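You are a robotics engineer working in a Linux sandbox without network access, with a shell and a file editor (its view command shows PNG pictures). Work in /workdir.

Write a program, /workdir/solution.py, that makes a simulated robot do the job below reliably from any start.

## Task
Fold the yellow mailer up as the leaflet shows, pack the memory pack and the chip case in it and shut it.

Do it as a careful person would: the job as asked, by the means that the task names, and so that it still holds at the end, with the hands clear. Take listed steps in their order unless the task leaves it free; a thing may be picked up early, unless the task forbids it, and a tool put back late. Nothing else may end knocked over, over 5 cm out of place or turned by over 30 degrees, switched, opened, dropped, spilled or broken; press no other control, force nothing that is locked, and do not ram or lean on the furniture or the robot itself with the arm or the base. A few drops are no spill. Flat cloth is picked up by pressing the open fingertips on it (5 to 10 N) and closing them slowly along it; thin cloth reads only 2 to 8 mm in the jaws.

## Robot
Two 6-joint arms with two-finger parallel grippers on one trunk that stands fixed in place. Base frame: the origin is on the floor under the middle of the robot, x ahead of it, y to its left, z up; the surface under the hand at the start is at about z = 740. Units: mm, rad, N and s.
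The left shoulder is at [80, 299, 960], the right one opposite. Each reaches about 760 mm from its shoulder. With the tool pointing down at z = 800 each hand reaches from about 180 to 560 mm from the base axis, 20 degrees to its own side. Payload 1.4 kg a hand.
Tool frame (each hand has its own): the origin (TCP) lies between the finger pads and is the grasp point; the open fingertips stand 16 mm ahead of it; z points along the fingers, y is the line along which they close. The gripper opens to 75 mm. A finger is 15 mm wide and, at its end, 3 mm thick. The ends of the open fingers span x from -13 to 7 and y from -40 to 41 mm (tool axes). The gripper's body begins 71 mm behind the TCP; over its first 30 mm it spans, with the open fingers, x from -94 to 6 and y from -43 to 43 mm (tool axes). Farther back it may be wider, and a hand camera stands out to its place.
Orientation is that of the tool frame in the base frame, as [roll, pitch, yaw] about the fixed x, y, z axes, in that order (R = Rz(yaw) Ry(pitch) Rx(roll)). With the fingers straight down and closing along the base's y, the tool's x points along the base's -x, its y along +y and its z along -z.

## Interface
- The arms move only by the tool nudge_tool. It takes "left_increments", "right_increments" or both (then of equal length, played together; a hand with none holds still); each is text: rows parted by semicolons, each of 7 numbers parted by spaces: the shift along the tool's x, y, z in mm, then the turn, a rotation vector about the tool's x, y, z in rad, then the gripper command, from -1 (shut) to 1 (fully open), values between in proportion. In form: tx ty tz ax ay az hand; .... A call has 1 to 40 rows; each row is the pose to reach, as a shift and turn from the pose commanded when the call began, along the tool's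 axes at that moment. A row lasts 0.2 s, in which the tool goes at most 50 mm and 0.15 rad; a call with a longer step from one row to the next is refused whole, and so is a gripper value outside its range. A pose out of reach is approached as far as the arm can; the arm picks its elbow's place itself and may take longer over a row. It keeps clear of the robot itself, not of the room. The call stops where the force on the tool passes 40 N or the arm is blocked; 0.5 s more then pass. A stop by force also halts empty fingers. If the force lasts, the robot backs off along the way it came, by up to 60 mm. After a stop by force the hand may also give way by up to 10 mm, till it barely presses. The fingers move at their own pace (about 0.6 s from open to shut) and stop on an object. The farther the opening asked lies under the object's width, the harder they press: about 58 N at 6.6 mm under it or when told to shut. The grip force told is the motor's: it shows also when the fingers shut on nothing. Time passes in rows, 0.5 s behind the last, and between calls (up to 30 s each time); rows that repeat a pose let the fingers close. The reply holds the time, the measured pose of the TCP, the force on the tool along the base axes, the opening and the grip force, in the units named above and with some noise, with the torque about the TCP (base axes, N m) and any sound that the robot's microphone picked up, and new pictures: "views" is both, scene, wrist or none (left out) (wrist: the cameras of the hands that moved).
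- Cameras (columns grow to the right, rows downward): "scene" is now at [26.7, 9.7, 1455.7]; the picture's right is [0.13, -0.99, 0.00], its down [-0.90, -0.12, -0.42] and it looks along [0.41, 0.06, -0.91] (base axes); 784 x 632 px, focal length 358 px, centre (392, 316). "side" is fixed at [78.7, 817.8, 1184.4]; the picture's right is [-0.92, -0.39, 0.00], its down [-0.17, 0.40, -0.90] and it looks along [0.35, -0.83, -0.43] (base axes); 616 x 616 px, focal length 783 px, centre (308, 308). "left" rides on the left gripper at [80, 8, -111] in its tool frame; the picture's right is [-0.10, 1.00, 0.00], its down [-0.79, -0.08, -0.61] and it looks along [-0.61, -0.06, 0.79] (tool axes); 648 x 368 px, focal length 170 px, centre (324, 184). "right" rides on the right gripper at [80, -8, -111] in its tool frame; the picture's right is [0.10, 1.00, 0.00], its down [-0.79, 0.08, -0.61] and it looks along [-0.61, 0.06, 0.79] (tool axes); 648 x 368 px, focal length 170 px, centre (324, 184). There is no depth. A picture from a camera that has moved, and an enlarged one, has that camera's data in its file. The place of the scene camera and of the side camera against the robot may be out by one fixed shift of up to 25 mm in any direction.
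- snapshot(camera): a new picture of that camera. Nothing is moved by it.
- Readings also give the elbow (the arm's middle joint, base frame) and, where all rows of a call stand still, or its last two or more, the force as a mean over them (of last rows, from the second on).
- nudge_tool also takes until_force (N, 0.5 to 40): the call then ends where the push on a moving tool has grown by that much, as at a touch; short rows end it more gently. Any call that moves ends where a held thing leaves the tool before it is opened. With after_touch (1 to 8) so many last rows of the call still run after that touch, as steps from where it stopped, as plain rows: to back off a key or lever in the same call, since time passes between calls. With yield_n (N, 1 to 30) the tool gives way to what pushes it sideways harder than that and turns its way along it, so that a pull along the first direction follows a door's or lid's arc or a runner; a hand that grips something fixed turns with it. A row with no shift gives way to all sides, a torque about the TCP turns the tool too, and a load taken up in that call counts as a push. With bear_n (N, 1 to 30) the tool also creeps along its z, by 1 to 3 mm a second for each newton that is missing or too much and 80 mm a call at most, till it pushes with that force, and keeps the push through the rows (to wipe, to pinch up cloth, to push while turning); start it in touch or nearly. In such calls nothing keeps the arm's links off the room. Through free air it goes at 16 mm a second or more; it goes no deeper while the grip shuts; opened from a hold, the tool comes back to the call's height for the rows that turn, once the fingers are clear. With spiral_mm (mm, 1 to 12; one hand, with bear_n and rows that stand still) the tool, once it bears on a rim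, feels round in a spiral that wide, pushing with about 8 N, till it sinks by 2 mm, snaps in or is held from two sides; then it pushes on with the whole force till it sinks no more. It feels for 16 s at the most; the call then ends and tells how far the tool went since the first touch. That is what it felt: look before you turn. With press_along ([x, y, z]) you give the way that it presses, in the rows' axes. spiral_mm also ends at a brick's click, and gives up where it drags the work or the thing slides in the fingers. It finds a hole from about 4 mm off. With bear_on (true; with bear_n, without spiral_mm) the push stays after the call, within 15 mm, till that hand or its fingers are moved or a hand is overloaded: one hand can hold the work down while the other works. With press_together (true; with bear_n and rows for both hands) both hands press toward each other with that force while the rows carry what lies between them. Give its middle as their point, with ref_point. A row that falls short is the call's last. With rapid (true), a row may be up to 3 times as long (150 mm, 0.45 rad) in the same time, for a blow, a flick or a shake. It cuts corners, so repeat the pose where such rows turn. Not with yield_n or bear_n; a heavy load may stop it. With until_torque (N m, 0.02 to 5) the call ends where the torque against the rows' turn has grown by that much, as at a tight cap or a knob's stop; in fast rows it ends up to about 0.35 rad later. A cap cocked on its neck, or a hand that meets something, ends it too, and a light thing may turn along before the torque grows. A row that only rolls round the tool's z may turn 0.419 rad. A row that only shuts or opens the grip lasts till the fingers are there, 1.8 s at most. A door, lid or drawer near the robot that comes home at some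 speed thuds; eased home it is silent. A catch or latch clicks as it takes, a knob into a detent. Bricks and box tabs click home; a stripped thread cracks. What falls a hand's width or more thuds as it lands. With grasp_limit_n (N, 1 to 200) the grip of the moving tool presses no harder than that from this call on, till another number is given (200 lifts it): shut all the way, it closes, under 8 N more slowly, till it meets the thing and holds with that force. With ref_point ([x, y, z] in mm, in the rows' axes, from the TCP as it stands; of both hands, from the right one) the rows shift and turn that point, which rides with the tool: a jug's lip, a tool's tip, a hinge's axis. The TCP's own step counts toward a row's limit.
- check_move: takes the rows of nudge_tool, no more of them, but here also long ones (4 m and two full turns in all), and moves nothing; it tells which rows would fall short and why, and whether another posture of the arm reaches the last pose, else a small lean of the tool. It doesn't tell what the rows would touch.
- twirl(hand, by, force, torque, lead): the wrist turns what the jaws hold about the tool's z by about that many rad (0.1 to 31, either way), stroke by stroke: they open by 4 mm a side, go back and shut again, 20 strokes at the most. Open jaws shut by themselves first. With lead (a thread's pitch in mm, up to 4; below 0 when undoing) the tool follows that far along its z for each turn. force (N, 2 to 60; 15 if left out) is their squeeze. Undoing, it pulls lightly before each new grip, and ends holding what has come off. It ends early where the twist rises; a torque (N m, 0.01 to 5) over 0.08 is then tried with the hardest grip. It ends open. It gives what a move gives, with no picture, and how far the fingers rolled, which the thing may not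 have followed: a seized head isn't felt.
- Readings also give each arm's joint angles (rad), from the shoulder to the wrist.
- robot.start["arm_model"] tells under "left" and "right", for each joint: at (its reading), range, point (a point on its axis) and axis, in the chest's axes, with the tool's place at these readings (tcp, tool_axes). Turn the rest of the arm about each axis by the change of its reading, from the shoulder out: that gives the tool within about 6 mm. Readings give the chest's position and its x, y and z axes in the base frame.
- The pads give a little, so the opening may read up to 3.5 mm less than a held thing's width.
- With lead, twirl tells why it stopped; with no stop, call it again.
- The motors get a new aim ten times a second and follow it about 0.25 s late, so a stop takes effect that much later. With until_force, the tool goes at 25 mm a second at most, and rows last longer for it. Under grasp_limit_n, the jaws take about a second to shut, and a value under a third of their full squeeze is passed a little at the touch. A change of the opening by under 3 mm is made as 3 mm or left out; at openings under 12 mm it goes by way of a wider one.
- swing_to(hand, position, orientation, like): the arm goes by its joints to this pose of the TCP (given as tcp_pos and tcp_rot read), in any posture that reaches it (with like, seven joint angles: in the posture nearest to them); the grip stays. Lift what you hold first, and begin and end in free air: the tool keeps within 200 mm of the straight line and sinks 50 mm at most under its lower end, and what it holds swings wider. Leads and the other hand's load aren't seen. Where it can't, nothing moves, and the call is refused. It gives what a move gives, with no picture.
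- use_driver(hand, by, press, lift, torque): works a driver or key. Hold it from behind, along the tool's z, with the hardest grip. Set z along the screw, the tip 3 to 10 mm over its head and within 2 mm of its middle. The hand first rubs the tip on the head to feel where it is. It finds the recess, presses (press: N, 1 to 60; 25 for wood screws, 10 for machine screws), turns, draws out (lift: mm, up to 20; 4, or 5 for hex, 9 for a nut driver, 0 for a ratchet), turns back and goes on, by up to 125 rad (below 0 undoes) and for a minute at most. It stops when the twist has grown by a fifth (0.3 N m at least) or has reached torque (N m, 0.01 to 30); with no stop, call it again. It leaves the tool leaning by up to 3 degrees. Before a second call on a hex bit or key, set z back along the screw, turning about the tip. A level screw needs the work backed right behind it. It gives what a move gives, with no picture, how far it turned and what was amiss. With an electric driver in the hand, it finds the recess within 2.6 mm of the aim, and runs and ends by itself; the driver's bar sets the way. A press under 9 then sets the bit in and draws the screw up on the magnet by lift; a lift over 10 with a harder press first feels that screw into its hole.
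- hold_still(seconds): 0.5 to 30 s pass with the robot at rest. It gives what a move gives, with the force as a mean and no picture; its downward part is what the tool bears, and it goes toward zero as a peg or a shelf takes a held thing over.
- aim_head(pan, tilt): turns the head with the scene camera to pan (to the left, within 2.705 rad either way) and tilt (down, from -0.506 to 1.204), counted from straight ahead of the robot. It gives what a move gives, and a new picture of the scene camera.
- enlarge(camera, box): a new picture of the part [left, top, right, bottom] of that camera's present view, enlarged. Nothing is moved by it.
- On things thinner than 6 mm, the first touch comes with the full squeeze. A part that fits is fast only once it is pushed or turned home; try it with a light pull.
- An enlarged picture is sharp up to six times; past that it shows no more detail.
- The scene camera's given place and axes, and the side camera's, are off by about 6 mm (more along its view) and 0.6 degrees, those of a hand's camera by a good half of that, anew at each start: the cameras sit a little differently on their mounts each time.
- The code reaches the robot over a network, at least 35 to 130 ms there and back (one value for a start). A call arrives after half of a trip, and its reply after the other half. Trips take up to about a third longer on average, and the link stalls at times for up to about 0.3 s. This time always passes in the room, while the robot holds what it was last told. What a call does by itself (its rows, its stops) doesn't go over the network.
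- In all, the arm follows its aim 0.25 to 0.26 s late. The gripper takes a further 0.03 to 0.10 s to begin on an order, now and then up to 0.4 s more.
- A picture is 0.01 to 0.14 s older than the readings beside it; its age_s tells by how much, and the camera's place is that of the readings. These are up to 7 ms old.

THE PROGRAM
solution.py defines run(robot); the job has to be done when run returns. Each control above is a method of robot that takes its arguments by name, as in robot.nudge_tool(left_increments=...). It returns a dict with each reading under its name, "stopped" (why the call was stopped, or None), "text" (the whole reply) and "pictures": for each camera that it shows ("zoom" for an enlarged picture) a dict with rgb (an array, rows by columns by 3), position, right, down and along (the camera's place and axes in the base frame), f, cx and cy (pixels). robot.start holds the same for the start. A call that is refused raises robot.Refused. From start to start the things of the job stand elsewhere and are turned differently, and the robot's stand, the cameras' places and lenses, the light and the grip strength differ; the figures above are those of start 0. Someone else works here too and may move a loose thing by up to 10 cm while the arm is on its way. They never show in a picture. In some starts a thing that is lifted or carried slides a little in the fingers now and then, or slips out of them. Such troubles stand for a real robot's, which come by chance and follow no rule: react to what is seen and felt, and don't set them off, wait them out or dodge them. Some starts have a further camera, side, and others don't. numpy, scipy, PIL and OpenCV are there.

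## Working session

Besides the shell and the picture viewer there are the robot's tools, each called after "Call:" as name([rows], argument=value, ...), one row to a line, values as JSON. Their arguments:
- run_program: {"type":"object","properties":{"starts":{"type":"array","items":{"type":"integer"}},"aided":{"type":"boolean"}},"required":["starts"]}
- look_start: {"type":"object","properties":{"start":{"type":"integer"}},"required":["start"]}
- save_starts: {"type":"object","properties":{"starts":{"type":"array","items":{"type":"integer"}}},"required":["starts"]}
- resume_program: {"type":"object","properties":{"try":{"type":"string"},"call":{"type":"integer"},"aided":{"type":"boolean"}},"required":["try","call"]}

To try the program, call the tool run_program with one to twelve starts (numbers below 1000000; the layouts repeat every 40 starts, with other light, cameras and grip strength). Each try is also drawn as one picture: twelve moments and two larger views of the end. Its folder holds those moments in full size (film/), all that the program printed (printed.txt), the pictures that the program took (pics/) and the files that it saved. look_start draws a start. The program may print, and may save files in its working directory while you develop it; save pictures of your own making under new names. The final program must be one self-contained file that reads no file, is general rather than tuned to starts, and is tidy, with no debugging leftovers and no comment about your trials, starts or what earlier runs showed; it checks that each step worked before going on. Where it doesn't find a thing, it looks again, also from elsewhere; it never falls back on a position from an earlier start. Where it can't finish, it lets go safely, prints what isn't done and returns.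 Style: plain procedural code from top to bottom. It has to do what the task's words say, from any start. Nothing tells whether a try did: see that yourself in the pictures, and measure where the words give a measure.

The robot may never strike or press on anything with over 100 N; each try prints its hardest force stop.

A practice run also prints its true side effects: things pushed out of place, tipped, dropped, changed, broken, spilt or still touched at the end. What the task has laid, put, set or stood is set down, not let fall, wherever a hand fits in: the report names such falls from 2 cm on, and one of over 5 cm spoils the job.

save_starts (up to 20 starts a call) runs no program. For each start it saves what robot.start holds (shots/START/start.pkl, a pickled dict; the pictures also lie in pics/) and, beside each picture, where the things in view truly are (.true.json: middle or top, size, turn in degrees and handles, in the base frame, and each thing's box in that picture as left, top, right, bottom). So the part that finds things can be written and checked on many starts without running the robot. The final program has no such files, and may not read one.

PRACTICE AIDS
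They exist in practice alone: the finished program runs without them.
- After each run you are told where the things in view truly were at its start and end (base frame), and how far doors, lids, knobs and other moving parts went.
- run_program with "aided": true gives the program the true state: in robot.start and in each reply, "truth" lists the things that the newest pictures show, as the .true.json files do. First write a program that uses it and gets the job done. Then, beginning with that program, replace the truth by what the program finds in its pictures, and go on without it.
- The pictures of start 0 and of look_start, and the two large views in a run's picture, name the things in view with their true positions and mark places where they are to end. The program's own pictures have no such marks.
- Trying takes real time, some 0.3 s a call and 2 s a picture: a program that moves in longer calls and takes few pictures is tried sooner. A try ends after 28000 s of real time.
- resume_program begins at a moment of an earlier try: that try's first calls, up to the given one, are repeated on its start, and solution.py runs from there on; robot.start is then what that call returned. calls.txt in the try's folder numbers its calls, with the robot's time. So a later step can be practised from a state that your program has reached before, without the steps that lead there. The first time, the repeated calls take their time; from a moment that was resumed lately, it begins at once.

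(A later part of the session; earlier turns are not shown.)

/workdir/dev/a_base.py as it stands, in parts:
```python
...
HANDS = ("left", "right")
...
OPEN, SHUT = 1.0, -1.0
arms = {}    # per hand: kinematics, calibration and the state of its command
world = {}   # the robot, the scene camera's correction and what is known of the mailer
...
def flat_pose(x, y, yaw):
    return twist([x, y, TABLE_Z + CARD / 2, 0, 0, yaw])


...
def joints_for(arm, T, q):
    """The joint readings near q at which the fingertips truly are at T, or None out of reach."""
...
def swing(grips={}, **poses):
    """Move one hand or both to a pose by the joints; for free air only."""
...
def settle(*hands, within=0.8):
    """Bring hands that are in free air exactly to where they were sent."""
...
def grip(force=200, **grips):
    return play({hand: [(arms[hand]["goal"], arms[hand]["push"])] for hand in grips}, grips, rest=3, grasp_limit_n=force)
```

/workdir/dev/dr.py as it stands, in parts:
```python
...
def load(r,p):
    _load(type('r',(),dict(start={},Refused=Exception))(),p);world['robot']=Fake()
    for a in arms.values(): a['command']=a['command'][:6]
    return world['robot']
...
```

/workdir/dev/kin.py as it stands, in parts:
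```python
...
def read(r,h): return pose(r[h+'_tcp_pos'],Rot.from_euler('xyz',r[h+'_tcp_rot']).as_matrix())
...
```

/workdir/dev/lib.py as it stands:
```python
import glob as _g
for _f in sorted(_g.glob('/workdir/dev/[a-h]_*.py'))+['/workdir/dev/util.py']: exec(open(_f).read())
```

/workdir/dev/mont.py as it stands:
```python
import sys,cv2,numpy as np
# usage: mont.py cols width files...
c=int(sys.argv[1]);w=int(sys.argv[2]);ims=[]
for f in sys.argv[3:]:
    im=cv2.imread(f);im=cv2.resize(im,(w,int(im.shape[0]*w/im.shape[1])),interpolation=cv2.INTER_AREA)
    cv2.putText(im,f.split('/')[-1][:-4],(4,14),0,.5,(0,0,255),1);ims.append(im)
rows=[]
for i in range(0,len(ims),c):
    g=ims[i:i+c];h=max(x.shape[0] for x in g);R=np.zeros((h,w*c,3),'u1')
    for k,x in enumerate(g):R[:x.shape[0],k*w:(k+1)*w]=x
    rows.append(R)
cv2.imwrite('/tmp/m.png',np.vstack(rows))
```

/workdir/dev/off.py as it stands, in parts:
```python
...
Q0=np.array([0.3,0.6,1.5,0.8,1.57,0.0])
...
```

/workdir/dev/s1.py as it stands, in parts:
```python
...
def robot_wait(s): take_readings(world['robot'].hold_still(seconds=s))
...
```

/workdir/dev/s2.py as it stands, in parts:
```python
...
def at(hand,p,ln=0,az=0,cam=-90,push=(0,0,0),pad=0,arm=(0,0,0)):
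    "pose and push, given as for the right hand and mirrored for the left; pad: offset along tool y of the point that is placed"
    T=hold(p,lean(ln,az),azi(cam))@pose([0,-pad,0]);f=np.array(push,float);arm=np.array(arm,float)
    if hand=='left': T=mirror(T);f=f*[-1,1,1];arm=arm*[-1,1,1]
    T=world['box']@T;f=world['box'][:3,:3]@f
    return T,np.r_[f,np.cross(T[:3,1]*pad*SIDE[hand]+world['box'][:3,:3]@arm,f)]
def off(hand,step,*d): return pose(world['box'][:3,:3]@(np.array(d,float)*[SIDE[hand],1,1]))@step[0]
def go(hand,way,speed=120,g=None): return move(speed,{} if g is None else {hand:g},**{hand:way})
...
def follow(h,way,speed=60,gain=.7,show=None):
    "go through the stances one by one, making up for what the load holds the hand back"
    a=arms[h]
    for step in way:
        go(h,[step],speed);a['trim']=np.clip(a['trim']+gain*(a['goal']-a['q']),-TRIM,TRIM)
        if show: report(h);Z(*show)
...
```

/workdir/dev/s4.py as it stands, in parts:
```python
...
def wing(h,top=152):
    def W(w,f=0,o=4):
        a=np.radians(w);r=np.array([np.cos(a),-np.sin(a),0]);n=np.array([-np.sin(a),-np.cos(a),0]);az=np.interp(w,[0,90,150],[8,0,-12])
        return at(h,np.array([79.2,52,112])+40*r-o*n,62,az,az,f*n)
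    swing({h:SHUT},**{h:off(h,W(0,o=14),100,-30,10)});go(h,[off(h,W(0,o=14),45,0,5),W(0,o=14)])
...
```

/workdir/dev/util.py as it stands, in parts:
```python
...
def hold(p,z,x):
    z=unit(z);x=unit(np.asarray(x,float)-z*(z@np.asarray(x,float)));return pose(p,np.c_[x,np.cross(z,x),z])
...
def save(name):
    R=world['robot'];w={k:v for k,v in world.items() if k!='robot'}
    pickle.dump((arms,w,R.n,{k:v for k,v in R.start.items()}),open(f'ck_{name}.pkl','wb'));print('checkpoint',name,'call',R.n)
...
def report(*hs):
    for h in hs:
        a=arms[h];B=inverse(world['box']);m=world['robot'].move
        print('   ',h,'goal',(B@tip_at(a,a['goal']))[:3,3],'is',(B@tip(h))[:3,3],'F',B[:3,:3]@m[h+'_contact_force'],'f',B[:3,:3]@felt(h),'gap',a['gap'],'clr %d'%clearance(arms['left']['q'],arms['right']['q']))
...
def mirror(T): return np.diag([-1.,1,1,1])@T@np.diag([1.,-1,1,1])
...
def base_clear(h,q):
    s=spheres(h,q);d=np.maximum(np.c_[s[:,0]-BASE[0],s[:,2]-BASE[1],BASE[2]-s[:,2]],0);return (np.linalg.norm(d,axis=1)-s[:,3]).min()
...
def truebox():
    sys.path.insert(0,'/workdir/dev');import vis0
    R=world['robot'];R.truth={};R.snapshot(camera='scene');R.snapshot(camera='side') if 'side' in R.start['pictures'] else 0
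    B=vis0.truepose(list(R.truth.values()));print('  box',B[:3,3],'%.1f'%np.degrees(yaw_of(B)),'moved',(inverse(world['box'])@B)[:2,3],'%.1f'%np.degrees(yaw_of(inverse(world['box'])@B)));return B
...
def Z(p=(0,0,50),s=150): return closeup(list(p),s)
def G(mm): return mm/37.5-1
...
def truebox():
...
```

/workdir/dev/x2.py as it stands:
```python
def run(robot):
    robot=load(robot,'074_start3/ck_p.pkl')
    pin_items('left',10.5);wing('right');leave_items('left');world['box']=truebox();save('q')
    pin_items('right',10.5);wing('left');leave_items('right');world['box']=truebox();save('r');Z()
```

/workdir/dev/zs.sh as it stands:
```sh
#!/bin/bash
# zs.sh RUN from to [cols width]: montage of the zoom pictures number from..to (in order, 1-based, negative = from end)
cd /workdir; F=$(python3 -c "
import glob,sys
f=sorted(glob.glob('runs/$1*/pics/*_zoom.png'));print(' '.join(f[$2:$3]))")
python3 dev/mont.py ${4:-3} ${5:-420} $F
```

```bash
cd /workdir; cat dev/b_cal.py dev/c_model.py dev/x1.py dev/dr.py dev/dry.py dev/off.py dev/build.sh; sed -n 1,20p dev/s1.py
```

```text
# ---------------------------------------------------------------- pictures

OUTLINE = [  # free edges of the flat blank's right half, card on the left of each run
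    [(10, -110.3), (87.5, -110.3)],
    [(87.5, -108.3), (109.5, -106.6), (134.4, -92.3), (134.4, -58.6), (130.3, -54.5)],
    [(134, -52.9), (149.8, -52.9)], [(149.8, -49), (212.9, -45.8), (212.9, -10.5)],
    [(212.9, 10.5), (212.9, 45.8), (149.8, 49)], [(149.8, 52.9), (134, 52.9)],
    [(130.3, 54.5), (134.4, 58.6), (134.4, 92.3), (109.5, 106.6), (87.5, 108.3)],
    [(80, 112.8), (87.9, 114.1), (97.1, 118.1), (107.5, 126.2), (118, 138), (129, 154.5), (129, 185.4), (80, 202.9)],
    [(74.7, 210.4), (74.7, 240.6), (72.6, 250.2), (63.9, 259.3), (53.7, 262.2), (0, 262.2)],
    [(81.6, -10.8), (81.6, 10.8), (86.2, 10.8), (86.2, -10.8), (81.6, -10.8)]]


def reported_camera(picture):
    axes = np.c_[picture["right"], picture["down"], picture["along"]]
    return pose(picture["position"], Rotation.from_matrix(axes).as_matrix())


def project(picture, to_camera, points):
    p = carry(to_camera, points)
    return p[..., :2] / np.maximum(p[..., 2:], 1) * picture["f"] + [picture["cx"] - 0.5, picture["cy"] - 0.5]


def sample(image, pixels, outside=np.nan):
    return map_coordinates(image, [pixels[..., 1], pixels[..., 0]], order=1, cval=outside)


def yellowness(rgb):
    rgb = rgb.astype(np.float32)
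    return np.minimum(rgb[..., 0], 1.2 * rgb[..., 1]) - rgb[..., 2]


def outline_points():
    points, tangents = [], []
    for run_ in OUTLINE:
        for a, b in zip(np.array(run_), np.array(run_[1:])):
            count = max(1, int(np.linalg.norm(b - a) / 4))
            for side in (1, -1):
                for t in (np.arange(count) + 0.5) / count:
                    points.append([*((a + t * (b - a)) * [side, 1]), CARD / 2])
                    tangents.append([*(unit(b - a) * [1, side]), 0])
    return np.array(points), np.array(tangents)


def search_blank(picture, camera):
    """The flat blank's rough pose: its shape is tried at every place and turn on the table."""
    step, half = 5.0, 60
    xs, ys = np.arange(-150, 1000, step), np.arange(-650, 650, step)
    grid = np.stack(np.broadcast_arrays(xs[:, None], ys, TABLE_Z + CARD), -1)
    rgb = picture["rgb"]
    level = yellowness(rgb) / (rgb.max(2) + 20.0)
    score = np.clip((level - 0.3) * 8, -1, 1) * (rgb.max(2) > 70)
    table = sample(score, project(picture, inverse(camera), grid), 0).astype(np.float32)
    edge = np.vstack(OUTLINE[:-1])
    edge = np.vstack([edge, edge[::-1] * [-1, 1]])
    best = (-np.inf, None)
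    for yaw in np.radians(np.arange(0, 360, 4)):
        shape = np.zeros((2 * half + 1, 2 * half + 1), np.uint8)
        corners = edge @ spin([0, 0, yaw])[:2, :2].T / step + half
        cv2.fillPoly(shape, [np.round(corners[:, ::-1]).astype(np.int32)], 1)
        kernel = 2.0 * shape - cv2.dilate(shape, np.ones((9, 9), np.uint8))
        _, value, _, (j, i) = cv2.minMaxLoc(cv2.matchTemplate(table, kernel.astype(np.float32), cv2.TM_CCORR))
        best = max(best, (value, flat_pose(xs[i + half], ys[j + half], yaw)), key=lambda item: item[0])
    return best[1]


def fit_blank(picture, to_camera, reaches):
    """Refine the flat blank's pose in the camera's frame on its outline; None if it does not fit."""
    points, tangents = outline_points()
    yellow = cv2.GaussianBlur(yellowness(picture["rgb"]), (0, 0), 0.7)
    light = picture["rgb"].max(2).astype(np.float32)
    for reach in reaches:
        pixels = project(picture, to_camera, points)
        along = project(picture, to_camera, points + 0.1 * tangents) - pixels
        normals = along[:, ::-1] * [-1, 1] / (np.linalg.norm(along, axis=1)[:, None] + 1e-9)
        offsets = np.arange(-reach - 1, reach + 1.01, 0.5)
        profile = sample(yellow, pixels[:, None] + offsets[:, None] * normals[:, None])
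        good = np.isfinite(profile).all(1)
        drop, offsets = np.nan_to_num(profile[:, :-4] - profile[:, 4:]), offsets[2:-2]
        best = np.argmax(drop * (1 - 0.5 * (offsets / reach) ** 2), 1)
        peak = drop[np.arange(len(drop)), best]
        weight = np.clip(drop - 0.6 * peak[:, None], 0, None) * (np.abs(offsets - offsets[best, None]) < 2.1)
        found = pixels + normals * ((weight * offsets).sum(1) / (weight.sum(1) + 1e-9))[:, None]
        good &= (peak > 20) & (sample(light, found + 6 * normals, 0) > 60)
        if good.sum() < 80:
            return None

        def misfit(x):
            moved = project(picture, to_camera @ twist(x), points[good])
            return np.r_[((moved - found[good]) * normals[good]).sum(1), x[3:] * 3 * reach]

        fit = least_squares(misfit, np.zeros(6), loss="cauchy", f_scale=reach / 6, x_scale=[1] * 3 + [0.01] * 3)
        to_camera = to_camera @ twist(fit.x)
    return to_camera if np.mean(np.abs(fit.fun) < 0.5) > 0.7 else None


def zoom_on(camera_name, picture, to_camera, points, margin):
    """An enlarged picture of these points."""
    pixels = project(picture, to_camera, points)
    size = np.array(picture["rgb"].shape[1::-1])
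    low, high = pixels.min(0) - margin, pixels.max(0) + margin
    half = size / 2 * np.clip(np.max((high - low) / size), 1 / 6, 1)
    middle = np.clip((low + high) / 2, half, size - half)
    box = [int(x) for x in np.r_[middle - half, middle + half]]
    return world["robot"].enlarge(camera=camera_name, box=box)["pictures"]["zoom"]


def snapshot(camera_name):
    return world["robot"].snapshot(camera=camera_name)["pictures"][camera_name]


# ---------------------------------------------------------------- calibration

def fit_arm(arm):
    """Fit the arm's joint offsets, its base and its camera's mount to what it has seen and touched."""
    spread = np.r_[[0.06] * 6, [20] * 3, [0.01] * 3, [4] * 3, [0.007] * 3]

    def model(y):
        x = y * spread
        return dict(offsets=x[:6], base=twist(x[6:12]), mount=arm["bracket"] @ twist(x[12:]))

    def misfit(y):
        trial = {**arm, **model(y)}
        seen = [gap(T, tip_at(trial, q) @ trial["mount"]) * [1, 1, 1, 200, 200, 200] for q, T in arm["sightings"]]
        felt = [2 * (tip_at(trial, q)[2, 3] - height) for q, height in arm["touches"]]
        return np.concatenate(seen + [felt, 0.6 * y])

    fit = least_squares(misfit, np.zeros(18), loss="soft_l1", f_scale=1.5)
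    arm.update(model(fit.x))
    return fit.fun[:6 * len(arm["sightings"])].reshape(-1, 6)


def sight_blank(hand):
    """Measure the hand's true pose against the flat blank and add it to the arm's calibration."""
    arm = arms[hand]
    picture = snapshot(hand)
    camera = tip(hand) @ arm["mount"]
    to_camera = None
    if arm["sightings"]:
        to_camera = fit_blank(picture, inverse(camera) @ world["box"], (14, 10, 6, 4, 3, 2))
    if to_camera is None:
        to_camera = fit_blank(picture, inverse(camera) @ search_blank(picture, camera), (25, 18, 12, 8, 4, 3, 2))
    if to_camera is None:
        return False
    arm["sightings"].append((arm["q"], world["box"] @ inverse(to_camera)))
    arm["misfit"] = fit_arm(arm)
    return True

# ---------------------------------------------------------------- the mailer
# Mailer frame: origin in the middle of the floor, u to the right, v toward the lid, z up.

def both_halves(half):
    return half + [(-u, v) for u, v in half[::-1]]


def mailer_panels():
    """Each panel's parent, a point of its crease, the way it leads off from there and its flat outline."""
    panels = {
        "floor": (None, None, None, both_halves([(90.8, -51.5), (90.8, 51.5)])),
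        "front": ("floor", (0, -51.5), (0, -1), both_halves([(0, -101), (7, -103.5), (10, -110.3), (87.5, -110.3), (87.5, -51.5)])),
        "back": ("floor", (0, 51.5), (0, 1), both_halves([(87.5, 51.5), (87.5, 110.6)])),
        "lid": ("back", (0, 110.6), (0, 1), both_halves([(79.2, 110.6), (79.2, 210.4)])),
        "tuck": ("lid", (0, 210.4), (0, 1), both_halves([(74.7, 210.4), (74.7, 240.6), (72.6, 250.2), (63.9, 259.3), (53.7, 262.2)]))}
    ear = [(87.5, 54.5), (130.3, 54.5), (134.4, 58.6), (134.4, 92.3), (109.5, 106.6), (87.5, 108.3)]
    flaps = {
        "front ear": ("front", 87.5, [(u, -v) for u, v in ear[::-1]]),
        "back ear": ("back", 87.5, ear),
        "wing": ("lid", 79.2, [(79.2, 112.8), (87.9, 114.1), (97.1, 118.1), (107.5, 126.2), (118, 138), (129, 154.5),
                               (129, 185.4), (79.2, 202.9)]),
        "outer": ("floor", 90.8, [(90.8, -52.9), (149.8, -52.9), (149.8, 52.9), (90.8, 52.9)]),
        "top": ("outer", 149.8, [(149.8, -49), (156.5, -49), (156.5, 49), (149.8, 49)]),
        "inner": ("top", 156.5, [(156.5, -49), (212.9, -45.8), (212.9, -10), (216.5, -9), (216.5, 9), (212.9, 10),
                                 (212.9, 45.8), (156.5, 49)])}
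    for hand, side in zip(HANDS, (-1, 1)):
        for name, (parent, u, outline) in flaps.items():
            panels[hand + " " + name] = (parent if parent in panels else hand + " " + parent, (side * u, 0), (side, 0),
                                         [(side * u, v) for u, v in outline[::side]])
    return panels


PANELS = mailer_panels()


def panel_poses(folds):
    """What carries each panel from the flat blank to its place at these folds (degrees), in the mailer frame."""
    poses = {}
    for name, (parent, point, way, _) in PANELS.items():
        poses[name] = np.eye(4) if parent is None else poses[parent] @ about(
            np.array([*point, 0.0]), [way[1], -way[0], 0], np.radians(folds.get(name, 0)))
    return poses
def run(robot):
    robot=Spy(robot);set_up_arms(robot)
    D=np.diag([-1.,1,-1])
    swing(left=pose([300,420,930],D),right=pose([300,-420,930],D))
    r=robot.aim_head(pan=0,tilt=1.1);p=r['pictures']['scene'];world['scene']=p;C=reported_camera(p)
    M=search_blank(p,C)
    z=zoom_on('scene',p,inverse(C)@M,outline_points()[0],15)
    T=fit_blank(z,inverse(C)@M,(25,18,12,8,4,3,2));M=C@T
    sys.path.insert(0,'/workdir/dev');import vis0
    world['box']=B=vis0.truepose(list(robot.truth.values()));print(B[:3,3],np.degrees(yaw_of(B)))
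    world['scene camera']=B@inverse(T)
    P=[([120,-20,130],0,0,-90),([130,20,90],25,0,-30),([120,-40,70],35,-70,-90),([100,60,110],20,-45,0),([150,-60,70],40,0,-90),([110,120,100],30,-60,-120),([150,0,60],40,-70,0),([100,0,120],15,0,-140),([100,0,70],45,-30,-30)]
    for i,(p,ln,az,cam) in enumerate(P):
        T=hold(p,lean(ln,az),azi(cam))
        swing(right=B@T,left=B@mirror(T),grips=dict(left=SHUT,right=SHUT))
        robot.hold_still(seconds=.5);take_readings(robot.last)
        for h in HANDS:
            pre=tip(h);ok=sight_blank(h)
            if ok: d=gap(arms[h]['sightings'][-1][1]@inverse(arms[h]['mount']),pre);print(i,h,'predict err',d[:3],np.degrees(d[3:]))
            else: print(i,h,'FAILED')
    for h in HANDS: print(np.sqrt((arms[h]['misfit']**2).mean(0)),np.degrees(arms[h]['offsets']),arms[h]['mount'][:3,3])
    for p,ln,az,cam in (([120,0],0,0,-90),([100,-20],30,-70,-90),([110,20],30,0,-30)):
        H=lambda z:hold([*p,z],lean(ln,az),azi(cam))
        swing(right=B@H(50),left=B@mirror(H(50)))
        move(right=[B@H(8)],left=[B@mirror(H(8))]);move(30,right=[B@H(-6)],left=[B@mirror(H(-6))]);report(*HANDS)
        for h in HANDS:
            T=tip(h);low=abs(T[2,0])*4+abs(T[2,1])*2.5;print(low);arms[h]['touches'].append((arms[h]['q'],TABLE_Z+CARD+low))
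        move(right=[B@H(50)],left=[B@mirror(H(50))])
    for h in HANDS: fit_arm(arms[h]);print(arms[h]['mount'][:3,3],[tip_at(arms[h],q)[2,3]-z for q,z in arms[h]['touches']])
    T=hold([120,-20,100],lean(15,0),azi(-90))
    swing(right=B@T,left=B@mirror(T))
    save('cal')
    L=lambda p:B@hold(p,lean(30,180),azi(-90))
    move(left=[L([0,10,40]),L([0,10,5])]);move(30,left=[L([0,10,-20])]);report('left')
    save('pin')
    R=lambda v,z,ln=10:B@hold([35,v,z],lean(ln,-20),azi(0))
    move(right=[R(-120,60),R(-120,8)]);report('right')
    move(30,right=[R(-120,-5)]);report('right')
    def arc(a,r=45,off=5): a=np.radians(a);return R(-51.5-r*np.cos(a)-off*np.sin(a),r*np.sin(a)-off*np.cos(a))
    move(60,right=[R(-95,-5),R(-95,5),arc(30,42,0)]);report('right');truth()
    move(60,right=[arc(45,40,0),arc(60)]);report('right');truth()
# dry run of x2.py from its checkpoint; argv[1]: state(...) arguments
import glob
exec(open('/workdir/dev/off.py').read())
for f in sorted(glob.glob('/workdir/dev/s[0-9].py'))+['/workdir/dev/x2.py','/workdir/dev/dry.py']: exec(compile(open(f).read(),f.split('/')[-1],'exec'))
ZS=Z;_load=load
def load(r,p):
    _load(type('r',(),dict(start={},Refused=Exception))(),p);world['robot']=Fake()
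    for a in arms.values(): a['command']=a['command'][:6]
    return world['robot']
TRAY=dict(front=89,back=89,lid=2,outer=90,top=90,inner=90,front_ear=90,back_ear=90)
if len(sys.argv)>1: exec('state(%s)'%sys.argv[1])
run(None);print('time',sum(LOG))
# dry run: exec after off.py and the scripts; checks reach and clearances along the paths
import inspect
LOG=[]
class Fake:
    n=0;truth={};start={'pictures':{}};Refused=Exception
    def hold_still(s,seconds): return {}
world['robot']=Fake()
FOLDS={};SKIP=['table']
def play(paths,grips={},rest=1,**o):
    count=max(len(p) for p in paths.values());worst=[999,999,9];near={}
    for h in paths: arms[h]['grip']=grips.get(h,arms[h]['grip'])
    for i in range(count):
        for h,p in paths.items():
            a=arms[h];q,push,*jw=p[min(i,len(p)-1)];a['grip']=jw[0] if jw else a['grip'];T,J=joint_chain(a,q+a['offsets'])
            a.update(goal=q,q=q,push=push,gap=2.5,command=q+J.T@np.r_[push[:3],push[3:]+np.cross(T[:3,:3]@TIP[:3,3],push[:3])]/STIFFNESS)
            worst[1]=min(worst[1],base_clear(h,a['command']));worst[2]=min(worst[2],a['command'][2])
            if FOLDS:
                for x in boxclear(tip(h),(a['grip']+1)*37.5,FOLDS,h,6).split():
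                    k,d=x.split(':');d=tuple(map(int,d.split('@')))
                    if d[0]<8 and k not in SKIP: near[k]=min(near.get(k,(99,0)),d)
        worst[0]=min(worst[0],clearance(arms['left']['command'],arms['right']['command']),clearance(arms['left']['q'],arms['right']['q'])+8)
    f=[x for x in inspect.stack() if x.function not in('play','move','pin','up','unpin','swing','grip','go','both')][0]
    if worst[0]<42 or worst[1]<22 or worst[2]<.55: print('  !',f.function,f.lineno,list(paths),'clr %d base %d j3 %.2f'%tuple(worst))
    if near: print('  near',f.function,f.lineno,near)
    LOG.append(count*.2+.9)
def _no(*a,**k): return None
Z=report=insist=settle=save=closeup=_no
def truebox(): return world['box']
def begin(x,y,yaw):
    world['box']=flat_pose(x,y,np.radians(yaw));LOG.clear()
    for h,s in zip(HANDS,(1,-1)):
        q=joints_for(arms[h],pose([330,250*s,900],np.diag([-1.,1,-1])),Q0);arms[h].update(q=q,goal=q,command=q,push=NO_PUSH,grip=SHUT)

def state(skip='',**k):
    SKIP[1:]=[a+b for b in skip.split() for a in('','l','r')]
    for n,v in k.items():
        n=n.replace('_',' ')
        if n in PANELS: FOLDS[n]=v
        else: FOLDS['left '+n]=FOLDS['right '+n]=v
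exec(open('/workdir/dev/lib.py').read())
class _R: pass
load(_R.__new__(_R) if 0 else type('r',(),dict(start={},Refused=Exception))(),'028_start3/ck_a.pkl')
world['box']=flat_pose(375,0,-np.pi/2)
Q0=np.array([0.3,0.6,1.5,0.8,1.57,0.0])
def chk(left=None,right=None,gl=0,gr=0):
    q={h:joints_for(arms[h],T,Q0) for h,T in(('left',left),('right',right)) if T is not None}
    s=' '.join('%s:%s'%(h[0],'NO' if x is None else 'base%d j3=%.1f j6=%d'%(base_clear(h,x),x[2],np.degrees(x[5]))) for h,x in q.items())
    if len(q)==2 and all(x is not None for x in q.values()): s+=' clr %d'%clearance(q['left'],q['right'],gl,gr)
    return s
def cmdq(h,step):
    T,push,*_=step if isinstance(step,tuple) else (step,NO_PUSH);a=arms[h]
    q=joints_for(a,T,Q0)
    if q is None: return None
    F,J=joint_chain(a,q+a['offsets']);return q+J.T@np.r_[push[:3],push[3:]+np.cross(F[:3,:3]@TIP[:3,3],push[:3])]/STIFFNESS
def chkc(left,right,gl=0,gr=0):
    a,b=cmdq('left',left),cmdq('right',right)
    if a is None or b is None: return -99
    return int(clearance(a,b,gl,gr))
def bc(T,g,folds,hand='right',skip=(),zmin=0):
    h=hand_pts(hand,g);h=h[-h[:,2]>=zmin];P=carry(inverse(world['box'])@T,h[:,:3]);best=(P[:,2]+1.4-h[:,3]).min() if 'table' not in skip else 99
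    for name,M in panel_poses(folds).items():
        if name in skip: continue
        p=carry(inverse(M),P);near=np.abs(p[:,2])-h[:,3]-1.4<best
        if not near.any(): continue
        poly=np.array(PANELS[name][3],np.float32)
        d=np.array([max(0,-cv2.pointPolygonTest(poly,(float(a),float(b)),True)) for a,b in p[near,:2]])
        best=min(best,(np.hypot(d,p[near,2])-h[near,3]-1.4).min())
    return best
def reach(h,T,m=12):
    "margin of reach: elbow angle at the box shifted by m away, base clearance at the box shifted near"
    q=joints_for(arms[h],pose([m,0,0])@T,Q0);q2=joints_for(arms[h],pose([-m,0,0])@T,Q0)
    return None if q is None or q2 is None else (round(q[2],2),int(base_clear(h,q2)))
#!/bin/bash
# build.sh scripts... : library parts + dev helpers + scripts -> solution.py
cd /workdir; cat dev/[a-h]_*.py dev/util.py "$@" > solution.py; python3 -m py_compile solution.py
BACK=np.array([0,51.5,0]);FRONT=np.array([0,-51.5,0])
def shift(T,*d): return pose(world['box'][:3,:3]@np.array(d,float))@T
def lift_front(N=10):
    u=np.array([24,0,0]);g=60;at=np.array([0,-g/2,-3])
    L=H([6,94,1.4],28,135,-150)
    pad=lambda p:H(p,5,-90,0)@pose([0,-g/2,0])
    A=lambda a,N,Ft:(pad(u+BACK+161.8*VZ(a)+[0,0,-1.4]),fb(*(N*(-VZ(a+4*min(a/15,1))+[-.04,0,0])+Ft*VZ(a+90)),at=at))
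    T=pad([24,-117,-1.4])
    move(left=[shift(L,0,0,40),shift(L,0,0,8)],right=[shift(T,0,0,40),shift(T,0,0,8)],grips=dict(left=SHUT,right=G(g)))
    move(30,left=[L,(L,fb(0,0,-16))],right=[T,(T,fb(0,0,-3,at=at))])
    move(30,right=[A(0,N,-3)],left=[(L,fb(0,-4,-16))]);report(*HANDS)
    move(70,right=[A(0,N,0),A(5,N,.8),A(10,N,1.6),A(15,N,2.2),A(25,N,2.2),A(35,N-1,2),A(45,N-2,1.8)]);report(*HANDS);Z()
    move(70,right=[A(35,5,1),A(25,2,0),A(22,0,0),shift(A(22,0,0)[0],0,-15,0)],left=[(L,fb(0,0,-16))]);Z()
    P=lambda a,w,s=38:H(np.array([45,0,0])+BACK+103*VZ(a)+s*VZ(w),90-w,-90,0)
    move(right=[shift(P(16,38),0,-25,35),shift(P(16,38),0,-25,-5),P(16,38)],grips=dict(right=OPEN));Z()
    grip(right=SHUT);report('right');Z()
    if arms['right']['gap']<.5: raise Trouble('missed')
    lever=lambda a,w:(P(a,w),fb(*2.1*VZ(a+90)))
    move(60,right=[lever(30,40),lever(45,46),lever(60,54),lever(76,68),lever(92,84)]);report('right');Z();robot_wait(2)
    move(60,right=[lever(76,72),lever(62,64),P(52,60)]);Z()
```

View /workdir/start0/pics/000_scene.png

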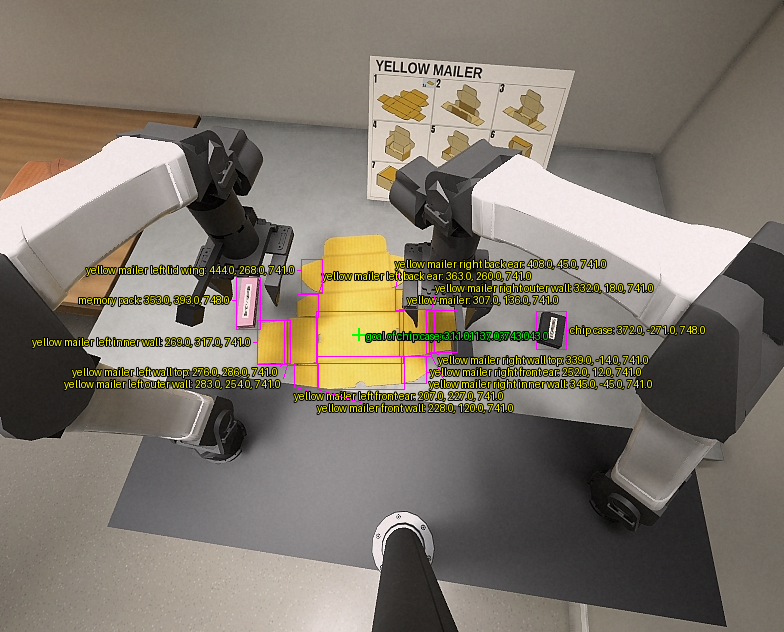

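```bash
cd /workdir; python3 - <<'E'
s=open('dev/s4.py').read()
s=s.replace("az=np.interp(w,[0,90,150],[8,0,-12])","az=np.interp(w,[0,90,150],[0,0,-12])").replace("40*r-o*n,62,az,az,f*n)","40*r-o*n,50,az,az,f*n)")
open('dev/s4.py','w').write(s)
E
python3 dev/dr.py "skip='lw rw',**TRAY"
```

```text
  near wing 31 {'tuck': (1, 66)}
  near wing 31 {'tuck': (1, 66)}
time 45.4
```

```bash
cd /workdir; sed -i 's/\[0,90,150\],\[0,0,-12\]/[0,90,150],[0,-3,-22]/' dev/s4.py; python3 dev/dr.py "skip='lw rw',**TRAY" && dev/build.sh dev/s[1-4].py dev/x2.py
```

```text
  near wing 31 {'tuck': (2, 66)}
  near wing 31 {'tuck': (2, 66)}
time 47.800000000000004
```

Call:
resume_program(try="074_start3", call=382, aided=true)

```text
start 3: the program ran to its end; ended at 629 s after 39 calls; force stops 0; side effects: none; picture: runs/076_start3/film.png
truly, at the start (base frame, mm): yellow mailer middle [456.0, -36.0, 741.0], turned -83.0 degrees; memory pack middle [476.0, 263.0, 748.0], turned 97.0 degrees; yellow mailer inside top [460.0, -35.0, 743.0], turned -83.0 degrees; chip case middle [499.0, -374.0, 748.0], turned 36.0 degrees; yellow mailer left inner wall middle [434.0, 148.0, 741.0], turned to -0.0 degrees (shut 90.0, open 0.0); yellow mailer right inner wall middle [479.0, -220.0, 741.0], turned to -0.0 degrees (shut 90.0, open 0.0)
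truly, at the end (base frame, mm): yellow mailer middle [414.0, 4.0, 741.0], turned -95.0 degrees; memory pack middle [424.0, 12.0, 751.0], turned 86.0 degrees; yellow mailer inside top [418.0, 4.0, 743.0], turned -95.0 degrees; chip case middle [424.0, 18.0, 767.0], turned -6.0 degrees; yellow mailer left lid wing middle [447.0, 82.0, 849.0], turned to 88.6 degrees (shut 90.0, open 0.0); yellow mailer left wall top middle [421.0, 91.0, 800.0], turned to 92.4 degrees (shut 90.0, open 0.0); yellow mailer left front ear middle [392.0, 94.0, 770.0], turned to 89.4 degrees (shut 90.0, open 0.0); yellow mailer left outer wall middle [422.0, 95.0, 771.0], turned to 89.5 degrees (shut 90.0, open 0.0); yellow mailer left inner wall middle [421.0, 88.0, 772.0], turned to 86.9 degrees (shut 90.0, open 0.0); yellow mailer right wall top middle [407.0, -83.0, 800.0], turned to 90.7 degrees (shut 90.0, open 0.0); yellow mailer right lid wing middle [434.0, -77.0, 849.0], turned to 91.8 degrees (shut 90.0, open 0.0); yellow mailer right outer wall middle [407.0, -87.0, 771.0], turned to 89.5 degrees (shut 90.0, open 0.0); yellow mailer right inner wall middle [407.0, -80.0, 772.0], turned to 88.6 degrees (shut 90.0, open 0.0); yellow mailer right back ear middle [436.0, -86.0, 770.0], turned to 89.4 degrees (shut 90.0, open 0.0); yellow mailer lid middle [462.0, 0.0, 850.0], turned to 4.5 degrees (shut 90.0, open 0.0); yellow mailer tuck flap middle [457.0, 1.0, 926.0], turned to -1.3 degrees (shut 90.0, open 0.0)
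truly, parts that move: yellow mailer left inner wall turns from 90 (shut) to 0 (open) degrees: -0 at the start, -0 to 86.9 on the way, 86.9 at the end; yellow mailer right inner wall turns from 90 (shut) to 0 (open) degrees: -0 at the start, -0 to 88.6 on the way, 88.6 at the end; yellow mailer right lid wing turns from 90 (shut) to 0 (open) degrees: 0.9 at the start, 0.9 to 158.3 on the way, 91.8 at the end; yellow mailer right wall top turns from 90 (shut) to 0 (open) degrees: 91.1 at the start, 90.7 to 91.1 on the way, 90.7 at the end; yellow mailer left lid wing turns from 90 (shut) to 0 (open) degrees: -0.4 at the start, -0.4 to 157 on the way, 88.6 at the end; yellow mailer left wall top turns from 90 (shut) to 0 (open) degrees: 92.9 at the start, 92.4 to 92.9 on the way, 92.4 at the end; yellow mailer right outer wall turns from 90 (shut) to 0 (open) degrees: 89.5 at the start, 89.5 to 89.5 on the way, 89.5 at the end; yellow mailer left outer wall turns from 90 (shut) to 0 (open) degrees: 89.5 at the start, 89.5 to 89.5 on the way, 89.5 at the end
    left goal [-12.    5.   34.4] is [-13.    9.2  35.6] F [-0.1  1.4 12.7] f [  0.6   0.1 -11.7] gap 0.0 clr 179
    right goal [115.8  35.5 112. ] is [116.1  34.5 116.1] F [ 2.6 10.  -1.8] f [-1.1 -1.8  0.4] gap 0.0 clr 111
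  Z388 lid=4.5 rlw=20.7 [384.0, -2.0] -85.0 0
    right goal [ 93.4  14.4 112. ] is [ 91.3  13.  118.4] F [ 3.6  8.3 -1.2] f [-1.9  0.   0.6] gap 0.0 clr 86
  Z390 lid=4.4 rlw=77.9 [384.0, -2.0] -85.0 0
    right goal [ 62.7  15.4 112. ] is [ 58.9  18.  120.7] F [ 1.5  6.4 -1. ] f [-1.6  1.4 -0.3] gap 0.0 clr 53
  Z392 rlw=128.8 [384.0, -2.0] -85.0 0
    right goal [ 45.8  29.7 112. ] is [ 44.2  35.2 120.8] F [2.5 1.  3. ] f [-1.1  1.8 -0.2] gap 0.0 clr 40
  Z394 lid=-2.1 rlw=157.4 [384.0, -2.0] -85.0 0
  Z396 lid=-2.1 rlw=158.3 [384.0, -2.0] -85.0 0
  Z398 rlw=91.7 [384.0, -2.0] -85.0 0
  box [384.   -1.6 741.4] -85.0 tilt 0 moved [-0.1  0. ] 0.0 res 0.4
checkpoint q call 401
    right goal [12.   5.  34.4] is [11.5  5.7 36.7] F [-0.  -1.3 13.7] f [ 1.5 -1.5 -7.8] gap 0.0 clr 196
    left goal [-115.8   35.5  112. ] is [-117.2   35.8  114.4] F [-2.7  7.7 -1.3] f [ 2.7 -1.1 -2. ] gap 0.0 clr 110
  Z407 llw=16.5 lid=8.5 rlw=127.3 [388.0, -3.0] -83.0 0
    left goal [-93.4  14.4 112. ] is [-90.9  14.  116.4] F [-1.8  8.  -0.9] f [ 2.5  0.2 -1.2] gap 0.0 clr 81
  Z409 llw=75.4 lid=8.5 rlw=127.4 [388.0, -3.0] -83.0 0
    left goal [-62.7  15.4 112. ] is [-57.7  16.6 117. ] F [-0.2  5.4 -0.6] f [ 1.6  2.  -0.3] gap 0.0 clr 50
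  Z411 llw=133.1 lid=8.3 rlw=127.3 [389.0, -3.0] -83.0 0
    left goal [-45.8  29.7 112. ] is [-43.1  35.3 118.6] F [-5.7 -7.6  1. ] f [ 1.9  2.7 -1.4] gap 0.0 clr 42
  Z413 llw=157 lid=6.8 rlw=121.9 tf=-4.8 [393.0, -1.0] -86.0 0
  Z415 llw=146.3 lid=16.1 rlw=109.7 tf=-1.9 [414.0, 4.0] -95.0 0
  Z417 llw=88.6 lid=16.1 rlw=109.7 [414.0, 4.0] -95.0 0
  box [414.3   4.3 741.4] -94.8 tilt 0 moved [-3.2 30.7] -9.8 res 0.3
checkpoint r call 420
  Z421 llw=88.6 lid=4.5 rlw=91.8 [414.0, 4.0] -95.0 0
```

```bash
cd /workdir; ls runs/076_start3/pics | head -40; dev/zs.sh 076 388 421 4 400
```

```text
435_side.json
435_side.png
441_zoom.json
441_zoom.png
443_zoom.json
443_zoom.png
445_zoom.json
445_zoom.png
447_zoom.json
447_zoom.png
449_zoom.json
449_zoom.png
451_zoom.json
451_zoom.png
453_scene.json
453_scene.png
454_side.json
454_side.png
460_zoom.json
460_zoom.png
462_zoom.json
462_zoom.png
464_zoom.json
464_zoom.png
466_zoom.json
466_zoom.png
468_zoom.json
468_zoom.png
470_zoom.json
470_zoom.png
472_scene.json
472_scene.png
473_side.json
473_side.png
474_zoom.json
474_zoom.pngTraceback (most recent call last):
  File "/workdir/dev/mont.py", line 12, in <module>
    cv2.imwrite('/tmp/m.png',np.vstack(rows))
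                             ~~~~~~~~~^^^^^^
    return _nx.concatenate(arrs, 0, dtype=dtype, casting=casting)
           ~~~~~~~~~~~~~~~^^^^^^^^^^^^^^^^^^^^^^^^^^^^^^^^^^^^^^^
ValueError: need at least one array to concatenate
```

View /tmp/m.png

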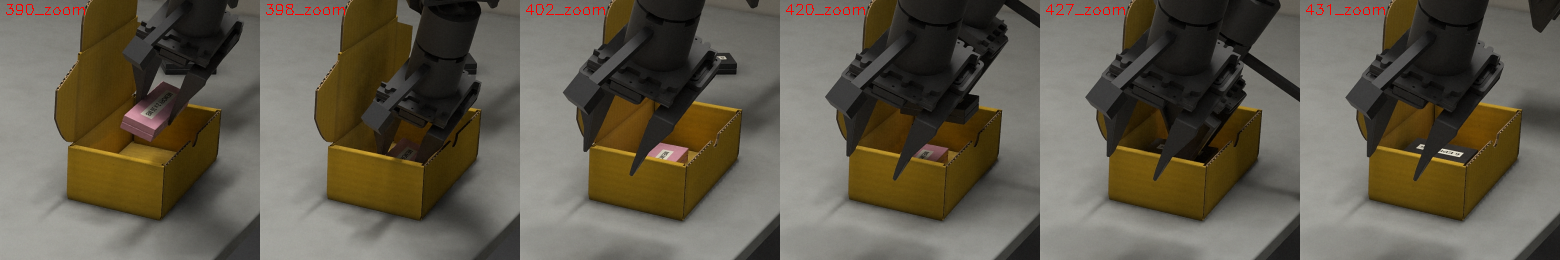

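```bash
cd /workdir; dev/zs.sh 076 441 474 5 330
```

```text
Traceback (most recent call last):
  File "/workdir/dev/mont.py", line 12, in <module>
    cv2.imwrite('/tmp/m.png',np.vstack(rows))
                             ~~~~~~~~~^^^^^^
ValueError: need at least one array to concatenate
```

View /tmp/m.png

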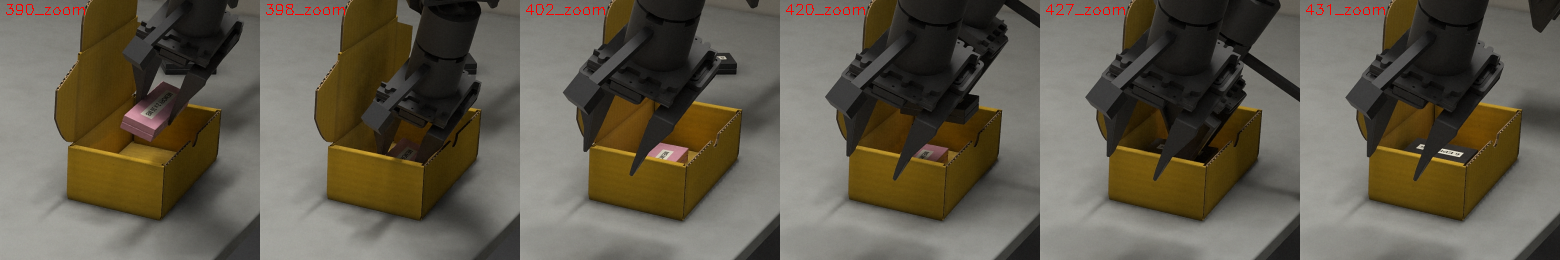

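```bash
cd /workdir; cat dev/zs.sh; cat dev/mont.py; python3 dev/mont.py 5 330 runs/076_start3/pics/*_zoom.png
```

```text
#!/bin/bash
# zs.sh RUN from to [cols width]: montage of the zoom pictures number from..to (in order, 1-based, negative = from end)
cd /workdir; F=$(python3 -c "
import glob,sys
f=sorted(glob.glob('runs/$1*/pics/*_zoom.png'));print(' '.join(f[$2:$3]))")
python3 dev/mont.py ${4:-3} ${5:-420} $F
import sys,cv2,numpy as np
# usage: mont.py cols width files...
c=int(sys.argv[1]);w=int(sys.argv[2]);ims=[]
for f in sys.argv[3:]:
    im=cv2.imread(f);im=cv2.resize(im,(w,int(im.shape[0]*w/im.shape[1])),interpolation=cv2.INTER_AREA)
    cv2.putText(im,f.split('/')[-1][:-4],(4,14),0,.5,(0,0,255),1);ims.append(im)
rows=[]
for i in range(0,len(ims),c):
    g=ims[i:i+c];h=max(x.shape[0] for x in g);R=np.zeros((h,w*c,3),'u1')
    for k,x in enumerate(g):R[:x.shape[0],k*w:(k+1)*w]=x
    rows.append(R)
cv2.imwrite('/tmp/m.png',np.vstack(rows))
```

View /tmp/m.png

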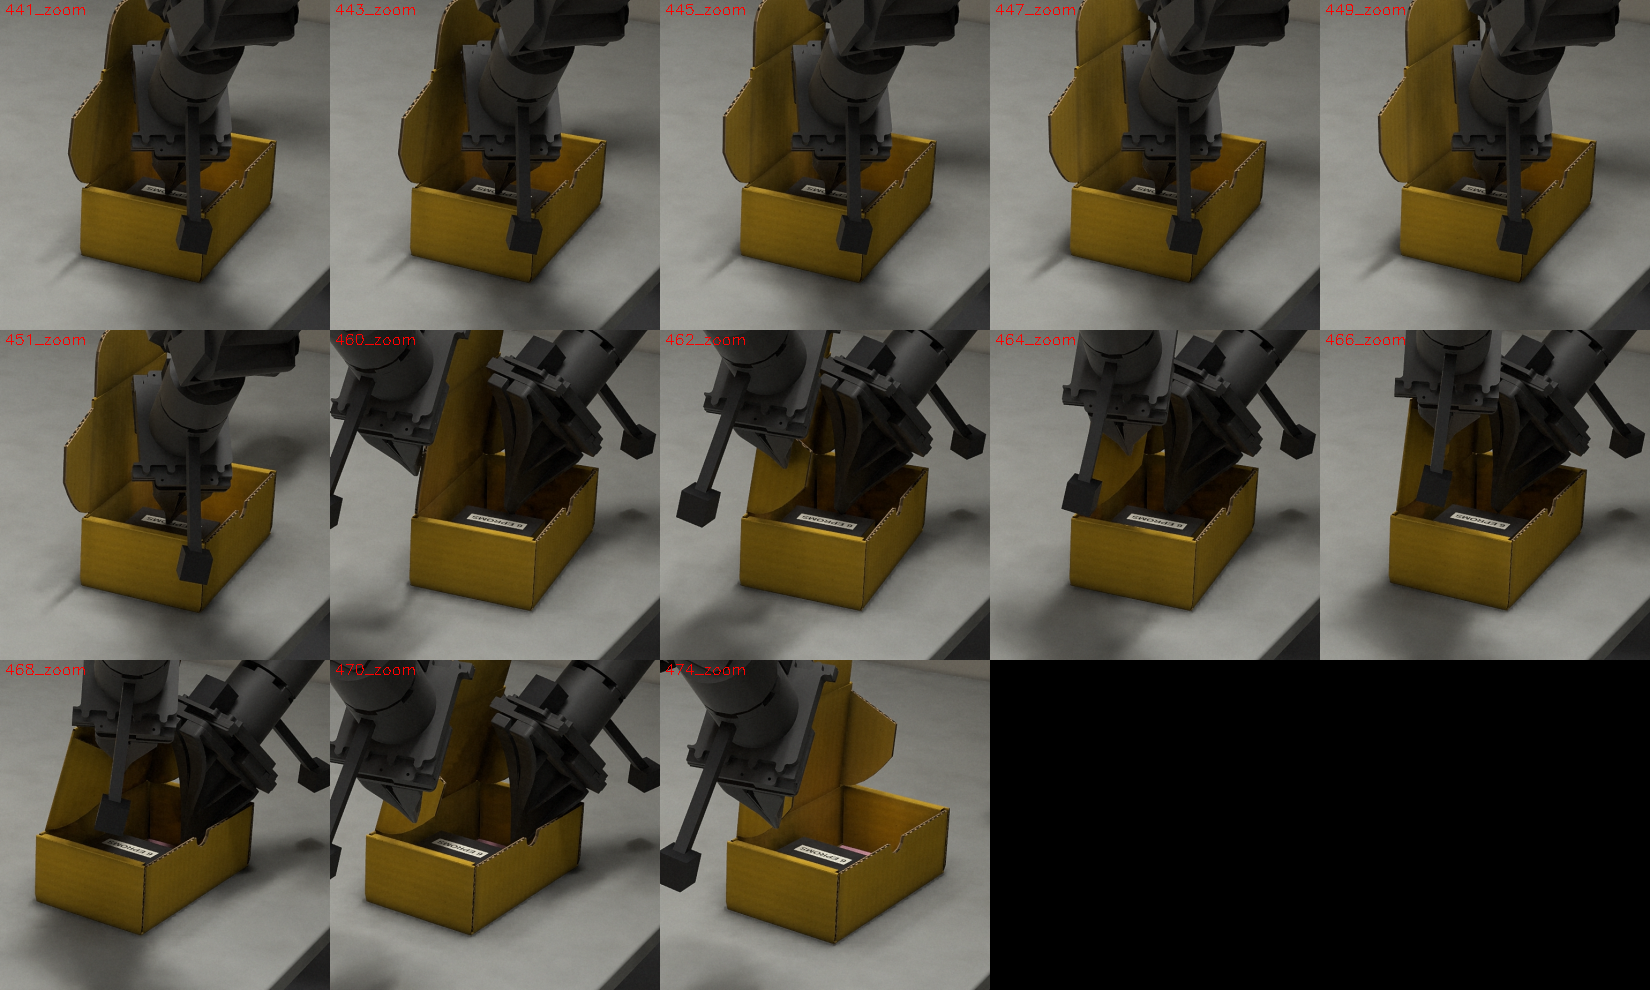

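```bash
cd /workdir
cat > /tmp/t.py <<'E'
exec(open('/workdir/dev/off.py').read())
exec(open('/workdir/dev/s2.py').read())
TR={'front':89,'back':89}
for h in HANDS: TR.update({h+' '+n:90 for n in('outer','top','inner','front ear','back ear','wing')})
def TK(h,t,beta,cs,u=30,r=32,lam=0):
    a=np.radians(t+lam);l=np.radians(lam);b=np.radians(beta);d=np.array([0,-np.sin(a),np.cos(a)]);U=np.array([1.,0,0])
    p=np.array([u,51.5-99.8*np.sin(l),59+99.8*np.cos(l)])+r*d
    T=hold(p,-(np.cos(b)*d+np.sin(b)*U),cs*U)
    return world['box']@(mirror(T) if h=='left' else T)
for x in(380,420):
  world['box']=flat_pose(x,0,-np.pi/2)
  for beta in(0,20,35,50):
    for cs in(1,-1):
        s=''
        for t in(0,30,60,75,85,95,105):
            T=TK('right',t,beta,cs);q=joints_for(arms['right'],T,Q0)
            s+=' | NO' if q is None else ' | %d %d %d b%d'%(*np.degrees(q[3:]),base_clear('right',q))
        print(x,beta,cs,s)
E
python3 /tmp/t.py
```

```text
380 0 1  | NO | 47 112 -41 b232 | 0 138 -47 b163 | -36 148 -61 b108 | -68 152 -76 b64 | NO | NO
380 0 -1  | NO | NO | NO | -51 140 112 b107 | -84 144 100 b58 | NO | NO
380 20 1  | 72 73 -52 b289 | 26 94 -50 b231 | -23 116 -60 b163 | -59 124 -71 b106 | -85 127 -81 b55 | NO | NO
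380 20 -1  | NO | NO | -33 103 111 b165 | -70 109 103 b100 | NO | NO | NO
380 35 1  | 56 60 -53 b289 | 13 77 -55 b229 | -36 96 -65 b160 | -70 102 -75 b99 | NO | NO | NO
380 35 -1  | 49 57 115 b266 | 6 68 114 b228 | -44 80 107 b155 | -76 84 100 b100 | NO | NO | NO
380 50 1  | 41 45 -53 b282 | 0 59 -57 b228 | -47 73 -68 b154 | -78 78 -77 b94 | NO | NO | NO
380 50 -1  | 35 42 115 b253 | -6 51 112 b231 | -52 58 105 b153 | -77 60 99 b111 | NO | NO | NO
420 0 1  | NO | 49 111 -45 b264 | -2 134 -52 b186 | -38 143 -65 b132 | -67 147 -78 b79 | NO | NO
420 0 -1  | NO | NO | NO | -52 135 108 b123 | -81 138 99 b71 | NO | NO
420 20 1  | 83 73 -54 b298 | 28 92 -53 b263 | -24 112 -63 b185 | -57 119 -73 b117 | -81 121 -82 b69 | NO | NO
420 20 -1  | NO | NO | -32 99 109 b182 | -66 104 102 b116 | NO | NO | NO
420 35 1  | 64 59 -56 b324 | 15 75 -57 b262 | -35 91 -67 b179 | -67 97 -76 b112 | NO | NO | NO
420 35 -1  | 55 57 113 b302 | 9 67 112 b265 | -41 77 105 b176 | -70 80 99 b123 | NO | NO | NO
420 50 1  | 48 44 -56 b316 | 3 57 -59 b262 | -44 69 -70 b171 | -73 73 -78 b112 | NO | NO | NO
420 50 -1  | 41 42 113 b291 | -1 49 111 b268 | -47 56 103 b180 | -71 58 98 b141 | NO | NO | NO
```

```bash
cd /workdir; cat > dev/s5.py <<'E'
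def at2(hand,p,z,x,push=(0,0,0)):
    T=hold(p,z,x);f=np.array(push,float)
    if hand=='left': T=mirror(T);f=f*[-1,1,1]
    return world['box']@T,np.r_[world['box'][:3,:3]@f,0,0,0]
def FW(a): a=np.radians(a);return np.array([0,-np.sin(a),np.cos(a)])
UU=np.array([1.,0,0]);LIDH=np.array([0,51.5,59.1])
def tuck(h,top=80):
    b=np.radians(30)
    K=lambda t,r=33,f=0:at2(h,LIDH+99.8*FW(3)+r*FW(t)+25*UU,-(np.cos(b)*FW(t)+np.sin(b)*UU),UU,f*np.array([0,.25,-1]))
    swing({h:G(60)},**{h:off(h,K(3,80),110,-20,-10)});go(h,[off(h,K(3,70),20,0,0),K(3)]);settle(h);Z((0,0,120))
    grip(**{h:SHUT});report(h)
    go(h,[K(3,f=4),K(20,f=5),K(40,f=5)],60);report(h);Z((0,0,120))
    go(h,[K(60,f=5),K(top,f=5)],60);report(h);Z((0,0,120));robot_wait(3)
    go(h,[K(65,f=3),K(50)],60);grip(**{h:G(40)});go(h,[K(50,75)]);Z((0,0,120))
def VH(h,lam,tau,g,Mt=240,Ml=270,u=15,ln=22):
    "open hand astride the tuck crease"
    l,t=np.radians([lam,tau]);apex=LIDH+99.8*FW(lam)+1.4/np.cos(t/2)*FW(lam+tau/2-90)
    if lam+tau>91: d=g/(np.tan(l)-np.tan(l+t));r=-d/np.cos(l+t);rho=99.8-d/np.cos(l)
    else: r=(g-6)/np.sin(l+t);rho=99.8
    front=apex+r*FW(lam+tau);Ff=Mt/r;Fr=max(0,(Ml-Ff*(r+99.8*np.cos(t)))/rho)
    f=Ff*FW(lam+tau+90)+Fr*FW(lam+90)
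    return at(h,front+[u,g/2,1.5],ln,0,0,f*[0,.5,1])+(G(g),)
def shut(h):
    C=(0,0,90)
    go(h,[off(h,VH(h,3,45,36,0,0),30,-10,25),off(h,VH(h,3,45,36,0,0),0,0,10)],g=G(36));Z(C)
    follow(h,[VH(h,3,50,36,30,0),VH(h,3,70,40,130,0),VH(h,3,90,40,230,0),VH(h,8,106,38,240,200)],show=(C,130))
    follow(h,[VH(h,l,108,g) for l,g in((20,40),(32,44),(42,52),(50,60),(56,68),(62,72))],show=(C,130))
    save('v')
E
cat > dev/x2.py <<'E'
def run(robot):
    robot=load(robot,'076_start3/ck_r.pkl');world['quiet']='lwt rwt low row liw riw lfe rfe lbe rbe fw bw'
    go('left',[at('left',[230,-30,130],20,0,0)]);tuck('right');world['box']=truebox();save('s')
    shut('right')
E
sed -i 's/^def run(robot):$/def run(robot):/' dev/x2.py; python3 dev/dr.py "skip='tuck lid',wing=90,**TRAY" && dev/build.sh dev/s[1-5].py dev/x2.py
```

```text
time 33.800000000000004
```

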